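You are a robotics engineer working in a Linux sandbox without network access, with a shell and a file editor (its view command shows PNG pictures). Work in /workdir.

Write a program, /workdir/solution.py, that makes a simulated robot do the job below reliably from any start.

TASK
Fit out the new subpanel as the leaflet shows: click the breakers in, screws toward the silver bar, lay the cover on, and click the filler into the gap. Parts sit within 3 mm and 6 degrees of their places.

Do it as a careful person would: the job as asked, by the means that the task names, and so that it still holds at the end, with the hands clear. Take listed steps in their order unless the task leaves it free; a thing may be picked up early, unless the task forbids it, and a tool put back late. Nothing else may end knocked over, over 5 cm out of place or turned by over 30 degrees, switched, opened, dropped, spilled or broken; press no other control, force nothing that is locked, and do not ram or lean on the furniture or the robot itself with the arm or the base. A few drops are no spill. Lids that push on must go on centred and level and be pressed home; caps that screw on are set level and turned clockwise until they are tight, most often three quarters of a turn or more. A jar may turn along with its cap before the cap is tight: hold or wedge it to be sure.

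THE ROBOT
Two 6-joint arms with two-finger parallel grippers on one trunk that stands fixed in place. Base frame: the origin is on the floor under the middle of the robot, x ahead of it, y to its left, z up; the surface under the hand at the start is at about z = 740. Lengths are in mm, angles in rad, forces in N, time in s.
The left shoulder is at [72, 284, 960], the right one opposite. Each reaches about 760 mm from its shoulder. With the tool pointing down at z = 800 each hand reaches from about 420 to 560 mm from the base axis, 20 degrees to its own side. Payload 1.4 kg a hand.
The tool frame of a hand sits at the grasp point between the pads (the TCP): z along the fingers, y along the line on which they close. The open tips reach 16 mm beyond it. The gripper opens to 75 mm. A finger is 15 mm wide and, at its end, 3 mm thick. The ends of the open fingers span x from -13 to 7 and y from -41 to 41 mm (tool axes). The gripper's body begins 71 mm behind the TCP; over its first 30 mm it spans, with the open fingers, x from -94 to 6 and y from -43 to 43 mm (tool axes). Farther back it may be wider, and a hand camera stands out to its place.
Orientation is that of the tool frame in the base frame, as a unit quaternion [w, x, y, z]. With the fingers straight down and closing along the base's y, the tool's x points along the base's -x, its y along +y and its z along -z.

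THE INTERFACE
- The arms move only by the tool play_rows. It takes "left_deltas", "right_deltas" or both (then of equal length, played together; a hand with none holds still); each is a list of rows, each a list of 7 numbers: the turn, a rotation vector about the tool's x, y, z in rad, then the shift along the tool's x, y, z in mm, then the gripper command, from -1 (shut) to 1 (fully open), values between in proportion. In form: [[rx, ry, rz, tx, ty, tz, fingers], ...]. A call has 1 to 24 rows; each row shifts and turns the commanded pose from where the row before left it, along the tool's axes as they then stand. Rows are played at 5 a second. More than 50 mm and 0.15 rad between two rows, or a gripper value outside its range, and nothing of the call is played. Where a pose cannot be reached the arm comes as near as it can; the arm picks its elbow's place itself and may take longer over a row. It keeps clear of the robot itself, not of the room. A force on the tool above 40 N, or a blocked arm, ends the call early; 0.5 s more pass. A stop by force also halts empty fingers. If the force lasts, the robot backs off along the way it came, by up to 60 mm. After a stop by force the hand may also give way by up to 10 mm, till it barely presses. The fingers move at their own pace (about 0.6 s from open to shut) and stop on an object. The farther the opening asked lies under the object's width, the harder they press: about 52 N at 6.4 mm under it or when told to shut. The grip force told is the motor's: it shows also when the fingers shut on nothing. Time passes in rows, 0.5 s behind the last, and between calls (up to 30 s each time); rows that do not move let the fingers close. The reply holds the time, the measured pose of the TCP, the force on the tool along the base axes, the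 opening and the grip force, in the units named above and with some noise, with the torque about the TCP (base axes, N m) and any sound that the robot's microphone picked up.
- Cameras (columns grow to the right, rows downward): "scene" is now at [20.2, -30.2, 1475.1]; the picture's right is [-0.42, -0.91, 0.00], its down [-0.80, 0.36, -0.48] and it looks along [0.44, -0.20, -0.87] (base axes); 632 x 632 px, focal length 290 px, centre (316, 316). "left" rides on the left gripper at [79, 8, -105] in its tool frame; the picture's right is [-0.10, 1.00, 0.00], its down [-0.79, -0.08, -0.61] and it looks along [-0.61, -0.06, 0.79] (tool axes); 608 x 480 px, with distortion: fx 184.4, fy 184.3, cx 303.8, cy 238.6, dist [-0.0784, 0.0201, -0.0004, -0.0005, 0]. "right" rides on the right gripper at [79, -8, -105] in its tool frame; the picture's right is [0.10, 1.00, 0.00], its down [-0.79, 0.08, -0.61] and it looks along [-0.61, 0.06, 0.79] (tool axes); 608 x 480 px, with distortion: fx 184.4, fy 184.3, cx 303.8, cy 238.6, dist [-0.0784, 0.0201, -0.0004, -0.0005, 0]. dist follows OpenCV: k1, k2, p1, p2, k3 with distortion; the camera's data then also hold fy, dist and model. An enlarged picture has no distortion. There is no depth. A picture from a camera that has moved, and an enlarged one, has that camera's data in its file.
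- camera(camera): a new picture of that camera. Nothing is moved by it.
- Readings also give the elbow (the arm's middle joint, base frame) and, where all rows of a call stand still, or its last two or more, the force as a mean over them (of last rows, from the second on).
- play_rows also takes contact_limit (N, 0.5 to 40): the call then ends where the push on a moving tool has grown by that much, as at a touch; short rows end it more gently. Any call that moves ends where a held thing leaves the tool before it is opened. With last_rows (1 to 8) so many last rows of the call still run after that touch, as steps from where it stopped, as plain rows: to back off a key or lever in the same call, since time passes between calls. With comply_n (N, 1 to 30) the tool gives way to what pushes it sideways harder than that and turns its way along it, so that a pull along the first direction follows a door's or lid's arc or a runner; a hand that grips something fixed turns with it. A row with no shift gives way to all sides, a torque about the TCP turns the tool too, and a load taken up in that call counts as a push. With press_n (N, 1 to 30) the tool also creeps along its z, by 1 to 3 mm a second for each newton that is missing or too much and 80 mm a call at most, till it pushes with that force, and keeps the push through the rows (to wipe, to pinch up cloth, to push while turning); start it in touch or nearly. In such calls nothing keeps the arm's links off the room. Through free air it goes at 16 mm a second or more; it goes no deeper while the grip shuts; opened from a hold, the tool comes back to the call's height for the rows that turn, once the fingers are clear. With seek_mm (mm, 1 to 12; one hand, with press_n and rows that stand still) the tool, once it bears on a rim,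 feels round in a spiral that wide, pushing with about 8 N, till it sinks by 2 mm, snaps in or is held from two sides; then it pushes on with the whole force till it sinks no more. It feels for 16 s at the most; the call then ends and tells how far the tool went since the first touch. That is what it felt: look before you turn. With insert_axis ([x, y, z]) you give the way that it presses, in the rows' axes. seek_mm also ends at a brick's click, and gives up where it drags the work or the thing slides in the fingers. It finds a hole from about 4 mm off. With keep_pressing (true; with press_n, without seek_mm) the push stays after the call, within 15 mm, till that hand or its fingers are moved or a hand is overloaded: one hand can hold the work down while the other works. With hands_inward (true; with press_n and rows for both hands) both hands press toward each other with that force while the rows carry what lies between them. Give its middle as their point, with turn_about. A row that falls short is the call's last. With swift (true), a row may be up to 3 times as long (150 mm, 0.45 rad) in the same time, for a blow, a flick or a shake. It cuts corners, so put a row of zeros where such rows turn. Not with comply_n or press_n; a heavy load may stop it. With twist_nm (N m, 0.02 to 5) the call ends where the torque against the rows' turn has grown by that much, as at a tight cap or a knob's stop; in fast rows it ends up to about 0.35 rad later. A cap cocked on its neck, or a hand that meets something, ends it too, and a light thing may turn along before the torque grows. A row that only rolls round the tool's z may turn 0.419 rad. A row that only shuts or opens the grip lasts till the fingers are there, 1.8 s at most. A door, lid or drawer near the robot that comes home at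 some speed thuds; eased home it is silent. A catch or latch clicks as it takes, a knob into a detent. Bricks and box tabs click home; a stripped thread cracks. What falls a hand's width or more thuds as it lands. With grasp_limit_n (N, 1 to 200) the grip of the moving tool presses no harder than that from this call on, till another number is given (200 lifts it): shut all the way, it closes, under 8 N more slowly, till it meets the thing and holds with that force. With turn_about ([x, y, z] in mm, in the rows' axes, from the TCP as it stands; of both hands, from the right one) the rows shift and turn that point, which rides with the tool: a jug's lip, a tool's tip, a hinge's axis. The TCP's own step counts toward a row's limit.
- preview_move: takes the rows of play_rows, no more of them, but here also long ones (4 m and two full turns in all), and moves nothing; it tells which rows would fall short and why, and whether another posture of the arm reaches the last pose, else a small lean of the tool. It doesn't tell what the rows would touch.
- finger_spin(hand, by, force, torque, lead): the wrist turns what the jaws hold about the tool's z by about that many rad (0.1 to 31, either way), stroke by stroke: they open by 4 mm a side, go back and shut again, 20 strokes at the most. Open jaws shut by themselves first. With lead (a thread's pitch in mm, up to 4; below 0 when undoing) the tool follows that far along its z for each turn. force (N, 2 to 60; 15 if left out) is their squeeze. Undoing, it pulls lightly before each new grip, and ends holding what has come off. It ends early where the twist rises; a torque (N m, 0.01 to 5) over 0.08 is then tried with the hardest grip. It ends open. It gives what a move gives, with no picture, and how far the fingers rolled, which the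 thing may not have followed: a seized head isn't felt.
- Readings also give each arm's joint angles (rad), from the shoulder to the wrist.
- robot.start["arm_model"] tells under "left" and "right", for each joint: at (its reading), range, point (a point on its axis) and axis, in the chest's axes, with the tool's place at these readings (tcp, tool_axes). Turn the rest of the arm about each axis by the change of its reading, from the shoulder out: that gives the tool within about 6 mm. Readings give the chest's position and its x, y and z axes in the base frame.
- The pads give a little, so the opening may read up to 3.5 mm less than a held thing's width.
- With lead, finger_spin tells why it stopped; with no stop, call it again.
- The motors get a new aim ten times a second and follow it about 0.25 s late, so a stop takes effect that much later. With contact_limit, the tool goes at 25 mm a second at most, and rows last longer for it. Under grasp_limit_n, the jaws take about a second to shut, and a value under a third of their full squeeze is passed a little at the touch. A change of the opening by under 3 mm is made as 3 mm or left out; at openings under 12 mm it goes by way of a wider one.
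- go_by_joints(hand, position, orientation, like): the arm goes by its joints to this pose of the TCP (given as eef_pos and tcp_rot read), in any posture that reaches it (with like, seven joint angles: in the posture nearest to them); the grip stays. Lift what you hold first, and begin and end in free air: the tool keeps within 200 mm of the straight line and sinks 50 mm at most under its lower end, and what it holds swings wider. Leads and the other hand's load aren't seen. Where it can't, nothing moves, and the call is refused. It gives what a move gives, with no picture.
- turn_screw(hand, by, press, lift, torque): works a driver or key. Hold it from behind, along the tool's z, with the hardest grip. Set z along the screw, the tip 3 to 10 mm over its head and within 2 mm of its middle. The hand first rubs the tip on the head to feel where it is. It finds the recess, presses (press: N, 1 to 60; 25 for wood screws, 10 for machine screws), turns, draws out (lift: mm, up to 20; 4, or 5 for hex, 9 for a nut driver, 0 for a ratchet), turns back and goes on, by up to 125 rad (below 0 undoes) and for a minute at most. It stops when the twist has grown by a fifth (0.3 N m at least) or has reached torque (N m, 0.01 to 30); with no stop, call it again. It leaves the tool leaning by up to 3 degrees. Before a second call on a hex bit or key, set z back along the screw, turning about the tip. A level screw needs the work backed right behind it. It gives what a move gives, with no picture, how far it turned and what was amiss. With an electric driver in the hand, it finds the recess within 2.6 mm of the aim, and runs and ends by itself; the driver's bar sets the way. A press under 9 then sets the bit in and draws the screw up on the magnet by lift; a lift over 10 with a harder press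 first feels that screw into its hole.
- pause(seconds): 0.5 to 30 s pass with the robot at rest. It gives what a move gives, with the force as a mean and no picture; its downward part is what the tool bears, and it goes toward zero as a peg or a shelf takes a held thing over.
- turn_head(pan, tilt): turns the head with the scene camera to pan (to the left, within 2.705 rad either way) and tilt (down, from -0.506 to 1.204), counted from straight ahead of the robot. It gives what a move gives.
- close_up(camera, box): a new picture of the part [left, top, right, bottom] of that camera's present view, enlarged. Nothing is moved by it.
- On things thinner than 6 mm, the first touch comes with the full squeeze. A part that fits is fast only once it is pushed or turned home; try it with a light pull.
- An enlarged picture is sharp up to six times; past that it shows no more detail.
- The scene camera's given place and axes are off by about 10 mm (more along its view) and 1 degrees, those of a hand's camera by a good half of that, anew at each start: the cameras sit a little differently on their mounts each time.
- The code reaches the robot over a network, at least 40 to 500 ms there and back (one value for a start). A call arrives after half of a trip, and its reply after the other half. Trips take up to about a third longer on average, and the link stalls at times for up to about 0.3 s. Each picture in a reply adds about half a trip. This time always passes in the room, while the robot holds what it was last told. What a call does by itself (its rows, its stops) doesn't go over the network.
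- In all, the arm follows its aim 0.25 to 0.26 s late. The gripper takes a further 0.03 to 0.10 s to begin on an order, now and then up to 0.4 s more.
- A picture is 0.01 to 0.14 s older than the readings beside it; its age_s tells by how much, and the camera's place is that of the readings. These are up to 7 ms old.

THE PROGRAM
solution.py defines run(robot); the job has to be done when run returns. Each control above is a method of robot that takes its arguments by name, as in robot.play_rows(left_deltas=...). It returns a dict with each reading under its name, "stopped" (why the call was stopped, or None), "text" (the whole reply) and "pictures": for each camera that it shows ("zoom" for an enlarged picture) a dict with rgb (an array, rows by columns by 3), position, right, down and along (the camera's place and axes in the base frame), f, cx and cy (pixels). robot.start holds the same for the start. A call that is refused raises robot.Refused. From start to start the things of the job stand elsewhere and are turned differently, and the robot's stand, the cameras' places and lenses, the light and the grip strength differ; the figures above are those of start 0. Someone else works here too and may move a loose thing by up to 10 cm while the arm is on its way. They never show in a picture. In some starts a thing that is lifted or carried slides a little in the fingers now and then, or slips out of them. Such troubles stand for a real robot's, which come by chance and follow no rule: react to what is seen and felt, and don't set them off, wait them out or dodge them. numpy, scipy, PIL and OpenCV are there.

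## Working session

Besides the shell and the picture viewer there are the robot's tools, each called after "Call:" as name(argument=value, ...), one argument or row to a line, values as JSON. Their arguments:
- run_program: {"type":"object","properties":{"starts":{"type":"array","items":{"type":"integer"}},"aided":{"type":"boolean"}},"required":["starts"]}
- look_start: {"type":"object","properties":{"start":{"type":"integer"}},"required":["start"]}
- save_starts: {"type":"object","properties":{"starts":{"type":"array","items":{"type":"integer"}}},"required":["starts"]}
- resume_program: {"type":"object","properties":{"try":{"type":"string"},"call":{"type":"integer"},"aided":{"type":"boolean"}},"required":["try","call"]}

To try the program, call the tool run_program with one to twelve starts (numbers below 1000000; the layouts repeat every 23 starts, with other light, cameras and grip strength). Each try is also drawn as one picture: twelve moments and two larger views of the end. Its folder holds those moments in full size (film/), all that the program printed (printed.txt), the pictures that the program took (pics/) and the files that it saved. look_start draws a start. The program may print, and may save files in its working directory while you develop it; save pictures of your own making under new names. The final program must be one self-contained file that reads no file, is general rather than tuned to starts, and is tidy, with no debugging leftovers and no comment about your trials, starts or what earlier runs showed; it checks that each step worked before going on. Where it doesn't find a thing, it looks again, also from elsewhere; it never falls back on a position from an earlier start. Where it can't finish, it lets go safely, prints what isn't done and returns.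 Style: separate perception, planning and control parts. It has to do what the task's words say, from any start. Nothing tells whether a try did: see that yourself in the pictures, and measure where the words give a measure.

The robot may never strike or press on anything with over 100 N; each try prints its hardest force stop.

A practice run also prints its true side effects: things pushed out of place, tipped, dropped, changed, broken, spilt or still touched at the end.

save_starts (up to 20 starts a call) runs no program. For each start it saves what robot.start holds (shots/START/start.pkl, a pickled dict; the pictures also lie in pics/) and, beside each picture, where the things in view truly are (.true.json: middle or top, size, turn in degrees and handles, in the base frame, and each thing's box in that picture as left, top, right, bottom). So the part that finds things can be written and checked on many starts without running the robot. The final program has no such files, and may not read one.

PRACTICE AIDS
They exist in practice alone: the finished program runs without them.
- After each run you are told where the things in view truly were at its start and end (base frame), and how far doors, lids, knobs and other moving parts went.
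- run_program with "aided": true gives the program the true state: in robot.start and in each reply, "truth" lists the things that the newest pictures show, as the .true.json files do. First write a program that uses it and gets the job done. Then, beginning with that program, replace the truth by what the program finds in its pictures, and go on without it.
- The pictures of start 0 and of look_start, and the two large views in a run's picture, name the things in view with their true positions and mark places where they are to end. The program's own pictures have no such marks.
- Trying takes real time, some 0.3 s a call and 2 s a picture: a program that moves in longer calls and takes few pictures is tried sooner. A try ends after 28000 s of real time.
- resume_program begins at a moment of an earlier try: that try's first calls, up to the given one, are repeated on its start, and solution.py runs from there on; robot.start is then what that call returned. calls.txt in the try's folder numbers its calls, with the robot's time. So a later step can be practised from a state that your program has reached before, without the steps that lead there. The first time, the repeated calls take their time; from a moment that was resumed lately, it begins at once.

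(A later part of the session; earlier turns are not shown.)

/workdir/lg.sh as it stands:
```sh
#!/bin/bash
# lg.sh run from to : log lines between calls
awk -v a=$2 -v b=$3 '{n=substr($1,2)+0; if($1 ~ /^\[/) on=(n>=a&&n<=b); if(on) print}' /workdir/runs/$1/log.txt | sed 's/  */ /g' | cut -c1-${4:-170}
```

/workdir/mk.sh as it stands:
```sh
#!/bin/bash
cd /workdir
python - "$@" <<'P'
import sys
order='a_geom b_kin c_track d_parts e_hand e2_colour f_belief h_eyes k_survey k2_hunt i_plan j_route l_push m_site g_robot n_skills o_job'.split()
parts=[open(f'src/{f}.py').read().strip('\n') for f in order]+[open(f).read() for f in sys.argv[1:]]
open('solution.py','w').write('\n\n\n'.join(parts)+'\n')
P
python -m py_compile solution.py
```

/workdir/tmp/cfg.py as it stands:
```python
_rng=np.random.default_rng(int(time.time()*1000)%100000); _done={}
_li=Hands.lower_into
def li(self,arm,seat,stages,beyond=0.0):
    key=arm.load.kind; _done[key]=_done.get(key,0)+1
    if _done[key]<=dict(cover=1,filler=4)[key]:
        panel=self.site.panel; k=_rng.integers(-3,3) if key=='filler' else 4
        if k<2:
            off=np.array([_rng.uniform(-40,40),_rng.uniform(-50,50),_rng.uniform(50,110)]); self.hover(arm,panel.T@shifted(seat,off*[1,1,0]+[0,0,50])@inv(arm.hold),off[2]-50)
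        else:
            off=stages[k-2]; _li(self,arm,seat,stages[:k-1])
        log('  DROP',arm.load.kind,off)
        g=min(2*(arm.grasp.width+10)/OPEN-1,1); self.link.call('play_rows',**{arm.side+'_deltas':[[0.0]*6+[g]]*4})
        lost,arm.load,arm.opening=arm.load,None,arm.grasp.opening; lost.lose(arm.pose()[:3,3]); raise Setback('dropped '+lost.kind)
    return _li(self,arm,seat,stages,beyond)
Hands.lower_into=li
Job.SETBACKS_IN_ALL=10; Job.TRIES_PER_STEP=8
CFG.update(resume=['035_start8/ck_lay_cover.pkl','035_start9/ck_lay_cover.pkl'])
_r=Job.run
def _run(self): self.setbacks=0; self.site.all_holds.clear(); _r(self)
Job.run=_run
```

View /workdir/tmp/a.png

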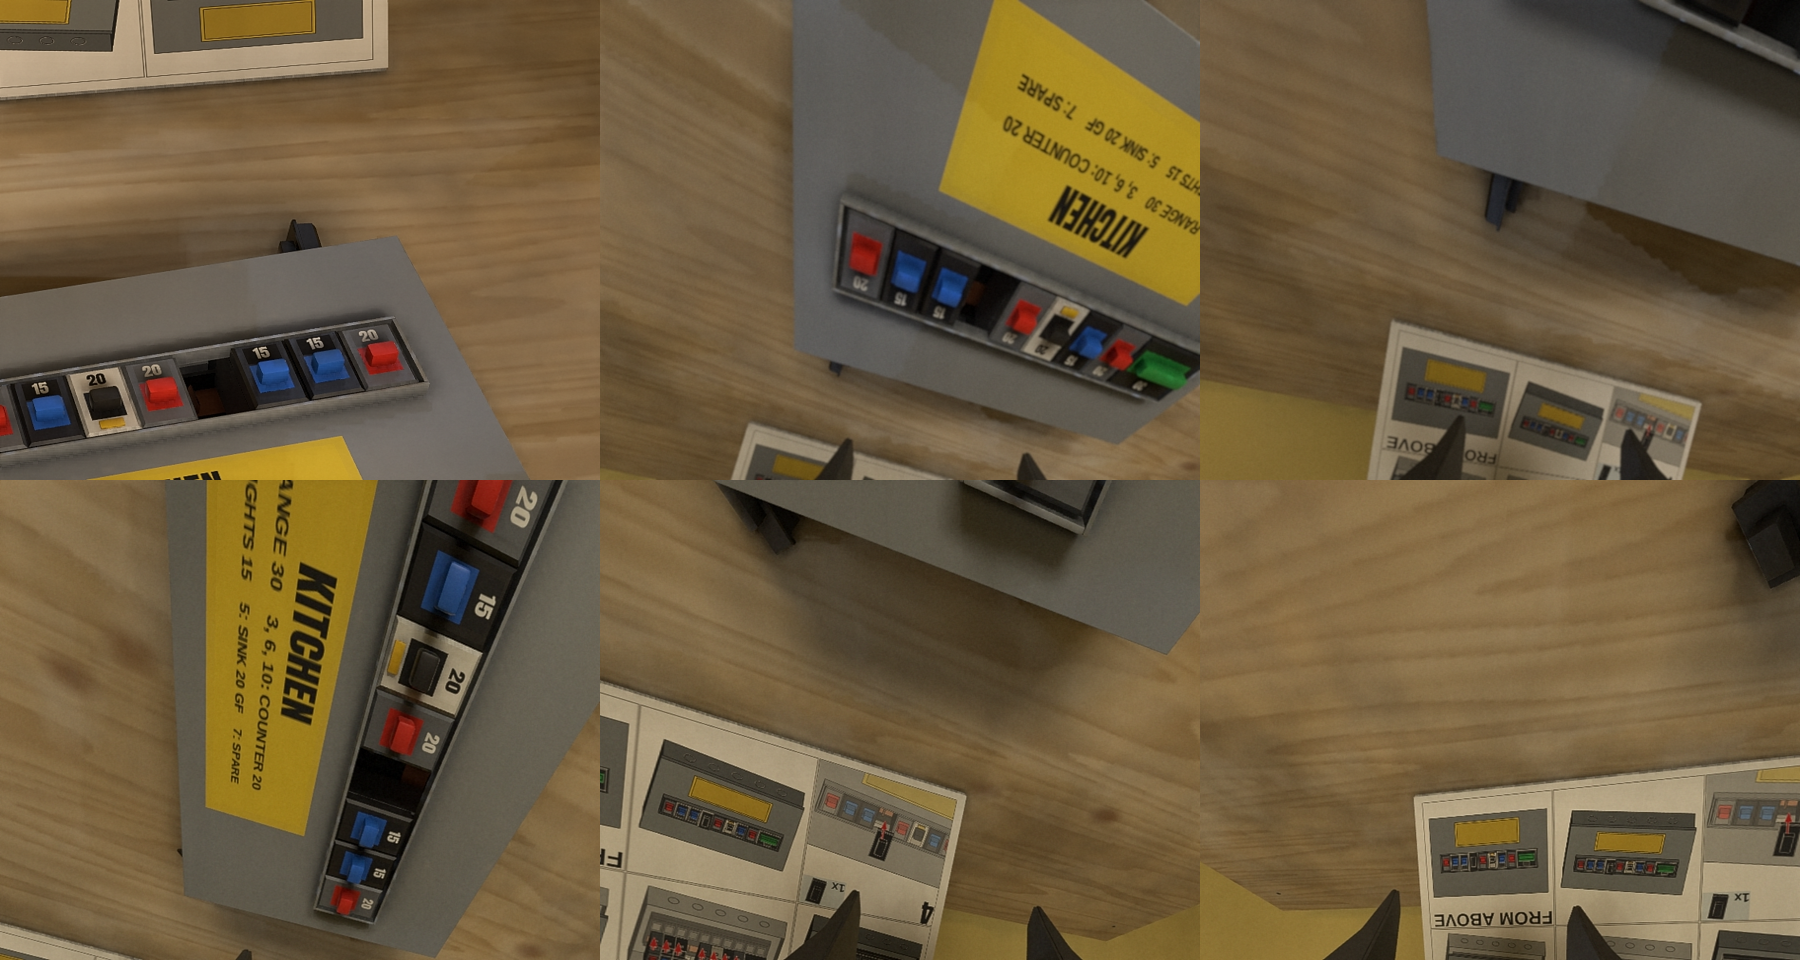

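```bash
cd /workdir; cp tmp/cfg.py tmp/cfg_filler.py; : > tmp/cfg.py; ./mk.sh tmp/dev.py tmp/cfg.py; rm -f runs/03[6-9]*/ck_*.pkl runs/04[0-2]*/ck_*.pkl
```

```text
(no output)
```

Call:
run_program(
  starts=[11,26,28,31,32,23,24,25],
  aided=true,
)

```text
start 11: the program ran to its end; ended at 1804 s after 1269 calls; force stops 1, the hardest at 40 N; side effects: none; picture: runs/046_start11/film.png
truly, at the start (base frame, mm): new subpanel middle [492.0, -245.0, 774.0], turned 170.0 degrees; subpanel cover middle [743.0, 167.0, 750.0], turned 23.0 degrees; double breaker middle [407.0, 291.0, 765.0], turned 123.0 degrees; twenty amp breaker middle [427.0, -65.0, 752.0], turned -137.0 degrees; fifteen amp breaker middle [668.0, -593.0, 752.0], turned 111.0 degrees; ground fault breaker middle [412.0, 56.0, 752.0], turned -80.0 degrees; twenty amp breaker middle [292.0, 46.0, 752.0], turned -135.0 degrees; fifteen amp breaker middle [348.0, -469.0, 752.0], turned 131.0 degrees; fifteen amp breaker middle [457.0, -522.0, 752.0], turned 111.0 degrees; twenty amp breaker middle [581.0, -451.0, 752.0], turned -9.0 degrees; filler plate middle [554.0, -683.0, 750.0], turned -59.0 degrees
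truly, at the end (base frame, mm): new subpanel middle [492.0, -245.0, 774.0], turned 170.0 degrees; subpanel cover middle [493.0, -245.0, 810.0], turned 170.0 degrees; double breaker middle [590.0, -277.0, 794.0], turned 169.0 degrees; twenty amp breaker middle [477.0, -258.0, 794.0], turned 170.0 degrees; fifteen amp breaker middle [402.0, -245.0, 794.0], turned 170.0 degrees; ground fault breaker middle [502.0, -262.0, 794.0], turned 170.0 degrees; twenty amp breaker middle [552.0, -271.0, 794.0], turned 169.0 degrees; fifteen amp breaker middle [427.0, -249.0, 794.0], turned 170.0 degrees; fifteen amp breaker middle [527.0, -267.0, 794.0], turned 170.0 degrees; twenty amp breaker middle [377.0, -241.0, 794.0], turned 170.0 degrees; filler plate middle [453.0, -254.0, 821.0], turned 169.0 degrees
[179] Setback: the twenty is not where it was
[235] Setback: the twenty slipped out of the fingers
[451] Setback: the ground fault slipped out of the fingers
[1176] Setback: the filler is not where it was
[1269] The subpanel is fitted out.
[1269] FINISHED real 1725

start 26: the program ran to its end; ended at 1828 s after 1338 calls; force stops 0; side effects: none; picture: runs/046_start26/film.png
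truly, at the start (base frame, mm): new subpanel middle [591.0, -60.0, 774.0], turned -94.0 degrees; subpanel cover middle [789.0, 340.0, 750.0], turned 135.0 degrees; double breaker middle [403.0, 407.0, 765.0], turned -145.0 degrees; twenty amp breaker middle [534.0, 179.0, 752.0], turned -164.0 degrees; fifteen amp breaker middle [479.0, -284.0, 752.0], turned -146.0 degrees; ground fault breaker middle [316.0, 184.0, 752.0], turned 0.0 degrees; twenty amp breaker middle [470.0, 300.0, 752.0], turned -44.0 degrees; fifteen amp breaker middle [389.0, -416.0, 752.0], turned 133.0 degrees; fifteen amp breaker middle [535.0, -531.0, 752.0], turned 35.0 degrees; twenty amp breaker middle [611.0, -347.0, 752.0], turned 118.0 degrees; filler plate middle [433.0, -569.0, 750.0], turned -52.0 degrees
truly, at the end (base frame, mm): new subpanel middle [476.0, -50.0, 774.0], turned -93.0 degrees; subpanel cover middle [476.0, -49.0, 810.0], turned -93.0 degrees; double breaker middle [496.0, 51.0, 794.0], turned -93.0 degrees; twenty amp breaker middle [485.0, -165.0, 794.0], turned -93.0 degrees; fifteen amp breaker middle [492.0, -12.0, 794.0], turned -93.0 degrees; ground fault breaker middle [491.0, -38.0, 794.0], turned -93.0 degrees; twenty amp breaker middle [494.0, 13.0, 794.0], turned -92.0 degrees; fifteen amp breaker middle [487.0, -114.0, 794.0], turned -92.0 degrees; fifteen amp breaker middle [486.0, -139.0, 794.0], turned -93.0 degrees; twenty amp breaker middle [490.0, -63.0, 794.0], turned -93.0 degrees; filler plate middle [489.0, -88.0, 821.0], turned 87.0 degrees
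[11] Setback: not found: leaflet, filler, double, twenty, fifteen, ground fault, twenty, fifteen, fifteen, twenty
[244] Setback: the twenty slipped out of the fingers
[359] Setback: the fifteen slipped out of the fingers
[515] Setback: the ground fault slipped out of the fingers
[539] Setback: the fingers missed their hold
[1248] Setback: the filler is not where it was
[1261] Setback: the filler is not where it was
[1338] The subpanel is fitted out.
[1338] FINISHED real 1737

start 28: the program ran to its end; ended at 2875 s after 2354 calls; force stops 0; side effects: none; picture: runs/046_start28/film.png
truly, at the start (base frame, mm): new subpanel middle [455.0, -227.0, 774.0], turned -10.0 degrees; subpanel cover middle [776.0, 146.0, 750.0], turned -95.0 degrees; double breaker middle [496.0, 255.0, 765.0], turned 34.0 degrees; twenty amp breaker middle [514.0, -3.0, 752.0], turned -106.0 degrees; fifteen amp breaker middle [540.0, -665.0, 752.0], turned -44.0 degrees; ground fault breaker middle [521.0, 178.0, 752.0], turned -147.0 degrees; twenty amp breaker middle [379.0, 60.0, 752.0], turned 11.0 degrees; fifteen amp breaker middle [493.0, -554.0, 752.0], turned 151.0 degrees; fifteen amp breaker middle [394.0, -695.0, 752.0], turned -113.0 degrees; twenty amp breaker middle [488.0, -446.0, 752.0], turned 110.0 degrees; filler plate middle [723.0, -606.0, 750.0], turned -125.0 degrees
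truly, at the end (base frame, mm): new subpanel middle [455.0, -227.0, 774.0], turned -10.0 degrees; subpanel cover middle [455.0, -228.0, 810.0], turned -10.0 degrees; double breaker middle [358.0, -195.0, 794.0], turned -10.0 degrees; twenty amp breaker middle [395.0, -202.0, 794.0], turned -10.0 degrees; fifteen amp breaker middle [420.0, -206.0, 794.0], turned -10.0 degrees; ground fault breaker middle [445.0, -210.0, 794.0], turned -10.0 degrees; twenty amp breaker middle [570.0, -232.0, 794.0], turned -9.0 degrees; fifteen amp breaker middle [545.0, -228.0, 794.0], turned -10.0 degrees; fifteen amp breaker middle [520.0, -224.0, 794.0], turned -10.0 degrees; twenty amp breaker middle [470.0, -215.0, 794.0], turned -10.0 degrees; filler plate middle [495.0, -220.0, 821.0], turned 170.0 degrees
[2176] Setback: cannot get a good hold of the filler
[2354] The subpanel is fitted out.
[2354] FINISHED real 2320

start 31: the program ran to its end; ended at 1615 s after 1229 calls; force stops 0; side effects: none; picture: runs/046_start31/film.png
truly, at the start (base frame, mm): new subpanel middle [370.0, -201.0, 774.0], turned 5.0 degrees; subpanel cover middle [737.0, 116.0, 750.0], turned 117.0 degrees; double breaker middle [504.0, 211.0, 765.0], turned 52.0 degrees; twenty amp breaker middle [461.0, -16.0, 752.0], turned -45.0 degrees; fifteen amp breaker middle [482.0, -383.0, 752.0], turned 178.0 degrees; ground fault breaker middle [470.0, 60.0, 752.0], turned -21.0 degrees; twenty amp breaker middle [602.0, -258.0, 752.0], turned -110.0 degrees; fifteen amp breaker middle [449.0, -513.0, 752.0], turned -41.0 degrees; fifteen amp breaker middle [297.0, -602.0, 752.0], turned 172.0 degrees; twenty amp breaker middle [367.0, -375.0, 752.0], turned 125.0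 degrees; filler plate middle [553.0, -729.0, 750.0], turned -21.0 degrees
truly, at the end (base frame, mm): new subpanel middle [370.0, -201.0, 774.0], turned 5.0 degrees; subpanel cover middle [369.0, -202.0, 810.0], turned 5.0 degrees; double breaker middle [267.0, -195.0, 794.0], turned 5.0 degrees; twenty amp breaker middle [381.0, -185.0, 794.0], turned 5.0 degrees; fifteen amp breaker middle [331.0, -190.0, 794.0], turned 5.0 degrees; ground fault breaker middle [356.0, -187.0, 794.0], turned 5.0 degrees; twenty amp breaker middle [305.0, -192.0, 794.0], turned 5.0 degrees; fifteen amp breaker middle [432.0, -181.0, 794.0], turned 5.0 degrees; fifteen amp breaker middle [457.0, -179.0, 794.0], turned 5.0 degrees; twenty amp breaker middle [483.0, -176.0, 794.0], turned 6.0 degrees; filler plate middle [406.0, -183.0, 821.0], turned -175.0 degrees
[502] Setback: the ground fault is not where it was
[1229] The subpanel is fitted out.
[1229] FINISHED real 1505

start 32: the program ran to its end; ended at 1656 s after 1242 calls; force stops 1, the hardest at 80 N; side effects: none; picture: runs/046_start32/film.png
truly, at the start (base frame, mm): new subpanel middle [595.0, -61.0, 774.0], turned -84.0 degrees; subpanel cover middle [778.0, 352.0, 750.0], turned -7.0 degrees; double breaker middle [430.0, 240.0, 765.0], turned -128.0 degrees; twenty amp breaker middle [346.0, 418.0, 752.0], turned -142.0 degrees; fifteen amp breaker middle [408.0, 20.0, 752.0], turned -87.0 degrees; ground fault breaker middle [672.0, 162.0, 752.0], turned -51.0 degrees; twenty amp breaker middle [488.0, 391.0, 752.0], turned -15.0 degrees; fifteen amp breaker middle [538.0, -533.0, 752.0], turned -131.0 degrees; fifteen amp breaker middle [476.0, -290.0, 752.0], turned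 -148.0 degrees; twenty amp breaker middle [644.0, -318.0, 752.0], turned 11.0 degrees; filler plate middle [346.0, -350.0, 750.0], turned 127.0 degrees
truly, at the end (base frame, mm): new subpanel middle [502.0, -78.0, 774.0], turned -83.0 degrees; subpanel cover middle [503.0, -79.0, 811.0], turned -83.0 degrees; double breaker middle [505.0, 25.0, 795.0], turned -84.0 degrees; twenty amp breaker middle [509.0, -13.0, 794.0], turned -84.0 degrees; fifteen amp breaker middle [512.0, -38.0, 794.0], turned -85.0 degrees; ground fault breaker middle [515.0, -64.0, 794.0], turned -84.0 degrees; twenty amp breaker middle [518.0, -89.0, 794.0], turned -84.0 degrees; fifteen amp breaker middle [524.0, -139.0, 794.0], turned -83.0 degrees; fifteen amp breaker middle [527.0, -164.0, 794.0], turned -84.0 degrees; twenty amp breaker middle [530.0, -190.0, 794.0], turned -83.0 degrees; filler plate middle [522.0, -115.0, 821.0], turned 97.0 degrees
[801] Setback: the right arm was held up
[1168] Setback: the filler is not where it was
[1242] The subpanel is fitted out.
[1242] FINISHED real 1568

start 23: the program ran to its end; ended at 2158 s after 1403 calls; force stops 0; side effects: none; picture: runs/046_start23/film.png
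truly, at the start (base frame, mm): new subpanel middle [429.0, -278.0, 774.0], turned -6.0 degrees; subpanel cover middle [726.0, 78.0, 750.0], turned -5.0 degrees; double breaker middle [486.0, 134.0, 765.0], turned -97.0 degrees; twenty amp breaker middle [328.0, 104.0, 752.0], turned -103.0 degrees; fifteen amp breaker middle [582.0, -536.0, 752.0], turned 64.0 degrees; ground fault breaker middle [473.0, -8.0, 752.0], turned -87.0 degrees; twenty amp breaker middle [332.0, -65.0, 752.0], turned -158.0 degrees; fifteen amp breaker middle [617.0, -704.0, 752.0], turned -145.0 degrees; fifteen amp breaker middle [427.0, -566.0, 752.0], turned 78.0 degrees; twenty amp breaker middle [281.0, -635.0, 752.0], turned -108.0 degrees; filler plate middle [483.0, -796.0, 750.0], turned -177.0 degrees
truly, at the end (base frame, mm): new subpanel middle [429.0, -277.0, 774.0], turned -6.0 degrees; subpanel cover middle [428.0, -278.0, 810.0], turned -6.0 degrees; double breaker middle [329.0, -251.0, 794.0], turned -6.0 degrees; twenty amp breaker middle [544.0, -275.0, 794.0], turned -6.0 degrees; fifteen amp breaker middle [493.0, -270.0, 794.0], turned -7.0 degrees; ground fault breaker middle [418.0, -261.0, 794.0], turned -6.0 degrees; twenty amp breaker middle [367.0, -256.0, 794.0], turned -6.0 degrees; fifteen amp breaker middle [392.0, -258.0, 794.0], turned -6.0 degrees; fifteen amp breaker middle [519.0, -272.0, 794.0], turned -6.0 degrees; twenty amp breaker middle [443.0, -264.0, 794.0], turned -6.0 degrees; filler plate middle [468.0, -267.0, 821.0], turned 173.0 degrees
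[1075] Setback: the filler does not go into its seat
[1149] Setback: the filler does not go into its seat
[1227] Setback: the filler does not go into its seat
[1309] Setback: the filler does not go into its seat
[1403] The subpanel is fitted out.
[1403] FINISHED real 2032

start 24: the program ran to its end; ended at 2063 s after 1273 calls; force stops 0; side effects: none; picture: runs/046_start24/film.png
truly, at the start (base frame, mm): new subpanel middle [586.0, -29.0, 774.0], turned 82.0 degrees; subpanel cover middle [743.0, 353.0, 750.0], turned -62.0 degrees; double breaker middle [358.0, 256.0, 765.0], turned -146.0 degrees; twenty amp breaker middle [486.0, 331.0, 752.0], turned 6.0 degrees; fifteen amp breaker middle [595.0, -497.0, 752.0], turned -126.0 degrees; ground fault breaker middle [414.0, 144.0, 752.0], turned -69.0 degrees; twenty amp breaker middle [378.0, 43.0, 752.0], turned 12.0 degrees; fifteen amp breaker middle [382.0, -92.0, 752.0], turned -11.0 degrees; fifteen amp breaker middle [456.0, -258.0, 752.0], turned 47.0 degrees; twenty amp breaker middle [405.0, -441.0, 752.0], turned 7.0 degrees; filler plate middle [557.0, -359.0, 750.0], turned 75.0 degrees
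truly, at the end (base frame, mm): new subpanel middle [453.0, -6.0, 774.0], turned 82.0 degrees; subpanel cover middle [453.0, -7.0, 810.0], turned 82.0 degrees; double breaker middle [424.0, -105.0, 794.0], turned 81.0 degrees; twenty amp breaker middle [429.0, -67.0, 794.0], turned 81.0 degrees; fifteen amp breaker middle [433.0, -42.0, 794.0], turned 81.0 degrees; ground fault breaker middle [437.0, -17.0, 794.0], turned 81.0 degrees; twenty amp breaker middle [455.0, 109.0, 794.0], turned 82.0 degrees; fifteen amp breaker middle [447.0, 59.0, 794.0], turned 82.0 degrees; fifteen amp breaker middle [451.0, 84.0, 794.0], turned 82.0 degrees; twenty amp breaker middle [440.0, 9.0, 794.0], turned 82.0 degrees; filler plate middle [444.0, 33.0, 821.0], turned 81.0 degrees
[201] Setback: the double slipped out of the fingers
[316] Setback: the twenty slipped out of the fingers
[1273] The subpanel is fitted out.
[1273] FINISHED real 1810

start 25: the program ran to its end; ended at 1588 s after 1193 calls; force stops 0; side effects: none; picture: runs/046_start25/film.png
truly, at the start (base frame, mm): new subpanel middle [395.0, -198.0, 774.0], turned -173.0 degrees; subpanel cover middle [684.0, 155.0, 750.0], turned 110.0 degrees; double breaker middle [447.0, 268.0, 765.0], turned -82.0 degrees; twenty amp breaker middle [284.0, 142.0, 752.0], turned -113.0 degrees; fifteen amp breaker middle [304.0, -455.0, 752.0], turned 151.0 degrees; ground fault breaker middle [339.0, -3.0, 752.0], turned 79.0 degrees; twenty amp breaker middle [423.0, 143.0, 752.0], turned -67.0 degrees; fifteen amp breaker middle [587.0, -576.0, 752.0], turned 104.0 degrees; fifteen amp breaker middle [550.0, -378.0, 752.0], turned -137.0 degrees; twenty amp breaker middle [449.0,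 -430.0, 752.0], turned 177.0 degrees; filler plate middle [410.0, -597.0, 750.0], turned -142.0 degrees
truly, at the end (base frame, mm): new subpanel middle [395.0, -198.0, 774.0], turned -173.0 degrees; subpanel cover middle [394.0, -199.0, 810.0], turned -173.0 degrees; double breaker middle [498.0, -201.0, 794.0], turned -173.0 degrees; twenty amp breaker middle [384.0, -215.0, 794.0], turned -173.0 degrees; fifteen amp breaker middle [334.0, -221.0, 794.0], turned -173.0 degrees; ground fault breaker middle [410.0, -212.0, 794.0], turned -173.0 degrees; twenty amp breaker middle [460.0, -206.0, 794.0], turned -173.0 degrees; fifteen amp breaker middle [435.0, -209.0, 794.0], turned -173.0 degrees; fifteen amp breaker middle [309.0, -224.0, 794.0], turned -173.0 degrees; twenty amp breaker middle [283.0, -227.0, 794.0], turned -173.0 degrees; filler plate middle [358.0, -218.0, 821.0], turned -174.0 degrees
[336] Setback: the twenty slipped out of the fingers
[368] Setback: the twenty slipped out of the fingers
[641] Setback: the fifteen slipped out of the fingers
[1036] Setback: the cover slipped out of the fingers
[1193] The subpanel is fitted out.
[1193] FINISHED real 1437
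```

```bash
cd /workdir; ./lg.sh 046_start32 760 815 260 | grep -vE "look head"; grep -n "!" runs/046_start11/log.txt | grep -v snap | cut -c1-300
```

```text
[762 1044] feel left 0.4 [1.1, -0.5, -0.3]
[763 1044] look right panel #114 sc 0.70 least 0.70 merit 0.69 moved [-0.7 1.6 -0.3] 0.2deg 
[763 1044] inhand #115 sc 0.68 least 0.68 merit 0.68 moved [ 0. -0. -0.] 0.3deg off nominal [ 0.1 -0.1 -0.4] [-0.3 -0.1 0.1] 
[763 1044] rel [ 4. 0.8 16.6] [ 0.4 0.2 -0.1]
[771 1052] feel left 0.9 [2.0, 0.6, -1.0]
[771 1052] lowered [0.6 0.1 0.9] [ 0. 0.1 -0.2] F [2.0, 0.6, -1.0]
[772 1053] bear 6.0 [-3.2, 0.4, 2.9] [-0.1, 0.03, 0.0] [ 1.5 -0.1 -0.6] [-0.2 0.1 -0.3]
[773 1054] bear 8.5 [1.6, -1.7, 8.8] [-0.18, -0.06, -0.01] [ 0.1 -1.5 -1.4] [-0.4 0.2 0.1]
[774 1055] bear 11.0 [3.1, -0.7, 10.4] [-0.19, 0.05, -0.02] [ 0.6 -1.1 -2.2] [-0.3 0.1 -0.1]
[775 1056] bear 13.5 [-3.8, -0.2, 10.1] [-0.11, 0.01, 0.06] [ 2. -0.5 -2.5] [-0.3 0.1 -0.3]
[776 1057] bear 16.0 [3.3, -0.9, 15.8] [-0.2, 0.04, 0.04] [ 1.1 -1.8 -3.5] [-0.5 0.6 0. ]
[777 1058] ! right None ['heard: snap'] [-2.2, 0.1, 16.1] 41.3
[777 1058] bear 18.5 [-2.2, 0.1, 16.1] [-0.11, -0.92, -0.31] [ 2.1 -1.1 -4.6] [-0.6 0.5 -0.1]
[778 1059] bear 0.0 [-6.7, -1.2, 2.0] [0.32, 0.03, 0.08] [ 1.6 -0.3 -2.3] [-0.3 0.5 -0.3]
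[779 1060] bear -1.0 [8.4, 0.9, 6.8] [-0.03, 1.15, 0.24] [ 0.6 -1.8 -2.3] [-0.4 0.5 0.1]
[780 1060] bear -1.0 [-0.5, 0.1, -3.0] [0.52, -0.66, -0.16] [ 0.3 0.3 -0.8] [-0.2 0.4 -0. ]
[781 1061] bear -1.0 [-9.8, -1.2, -2.2] [0.46, -0.91, -0.3] [ 0.6 0.6 -1.3] [-0.2 0.4 -0.2]
[781 1061] pressed 7 [ 0.6 0.6 -1.3] [-0.2 0.4 -0.2] F [-9.8, -1.2, -2.2]
[782 1064] opening 58 -> 58.5 [-1.0, -0.6, -0.5]
[783 1066] STEP secure real 1050
[783 1066] STEP fit_breaker10 real 1051
[795 1074] survey [('lea', [870, -73]), ('pan', [493, -74]), ('cov', [775, 361]), ('fil', [336, -346]), ('twe', [638, -316])]
[795 1074] drag right twenty [ 637.7 -315.6 752.6] -> [ 542.9 -340.9 752.6] at [-22.7 -14.4 28.2]
[799 1087] look right twenty #116 sc 0.59 least 0.59 merit 0.57 moved [-1.2 -0.6 -2.5] 1.7deg sure 0.1 0.40 col t0.9 f5.7 g4.2 d6.4 
[800 1091] path end error 11.0 mm 1.7 deg right [ 629.5 -329.5 853.2] [ 739.8 -330.4 807. ] [ 742.9 -330.6 817.5] 12 [-0.05, 1.15, 1.27, -0.61, 1.67, 0.46] []
[801 1093] ! right stopped in row 7 (right hand): the force on the tool passed its limit at 80 N (the readings are from after the stop); the commanded pose is now the measured one [] [-1.3, -0.2, 3.0] 0.0
[801 1093] PRINT Setback: the right arm was held up
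[814 1104] survey [('lea', [870, -73]), ('pan', [493, -75]), ('cov', [775, 361]), ('fil', [336, -346]), ('twe', [735, -344])]
[814 1104] drag right twenty [ 735.1 -343.5 752.6] -> [ 635.5 -339.9 752.6] at [21.9 -0.5 55.4]
75:[154 312]    ! right None ['heard: pop'] [-0.2, -0.9, -0.9] 57.6
125:[233 442]    ! left stopped in row 4 (left hand): the force on the tool passed its limit at 40 N (the readings are from after the stop); the commanded pose is now the measured one [] [1.0, -1.0, -0.8] 35.0
246:[449 732]    ! right stopped in row 4 (right hand): the held thing left the tool; the commanded pose is now the measured one [] [-1.6, -2.6, -0.7] 0.0
```

```bash
cd /workdir; ls; ls runs | tail -30; wc -l src/*; df -h . | tail -1
```

```text
__pycache__
lg.sh
m.py
mk.sh
mont.py
pics
runs
shots
solution.py
src
start0
tmp
030_start7
031_start3
031_start5
031_start8
031_start9
032_start3
033_start3
034_start3
035_start3
035_start5
035_start8
035_start9
036_start9
037_start8
038_start9
039_start8
040_start8
041_start9
042_start8
043_start9
044_start9
045_start8
046_start11
046_start23
046_start24
046_start25
046_start26
046_start28
046_start31
046_start32
   112 src/a_geom.py
    96 src/b_kin.py
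   375 src/c_track.py
   103 src/d_parts.py
    43 src/e2_colour.py
    52 src/e_hand.py
   116 src/f_belief.py
   227 src/g_robot.py
   122 src/h_eyes.py
    79 src/i_plan.py
   235 src/j_route.py
   132 src/k2_hunt.py
   187 src/k_survey.py
   106 src/l_push.py
   192 src/m_site.py
   276 src/n_skills.py
   276 src/o_job.py
  2729 total
/dev/vda        252G   14G   68G  17% /
```

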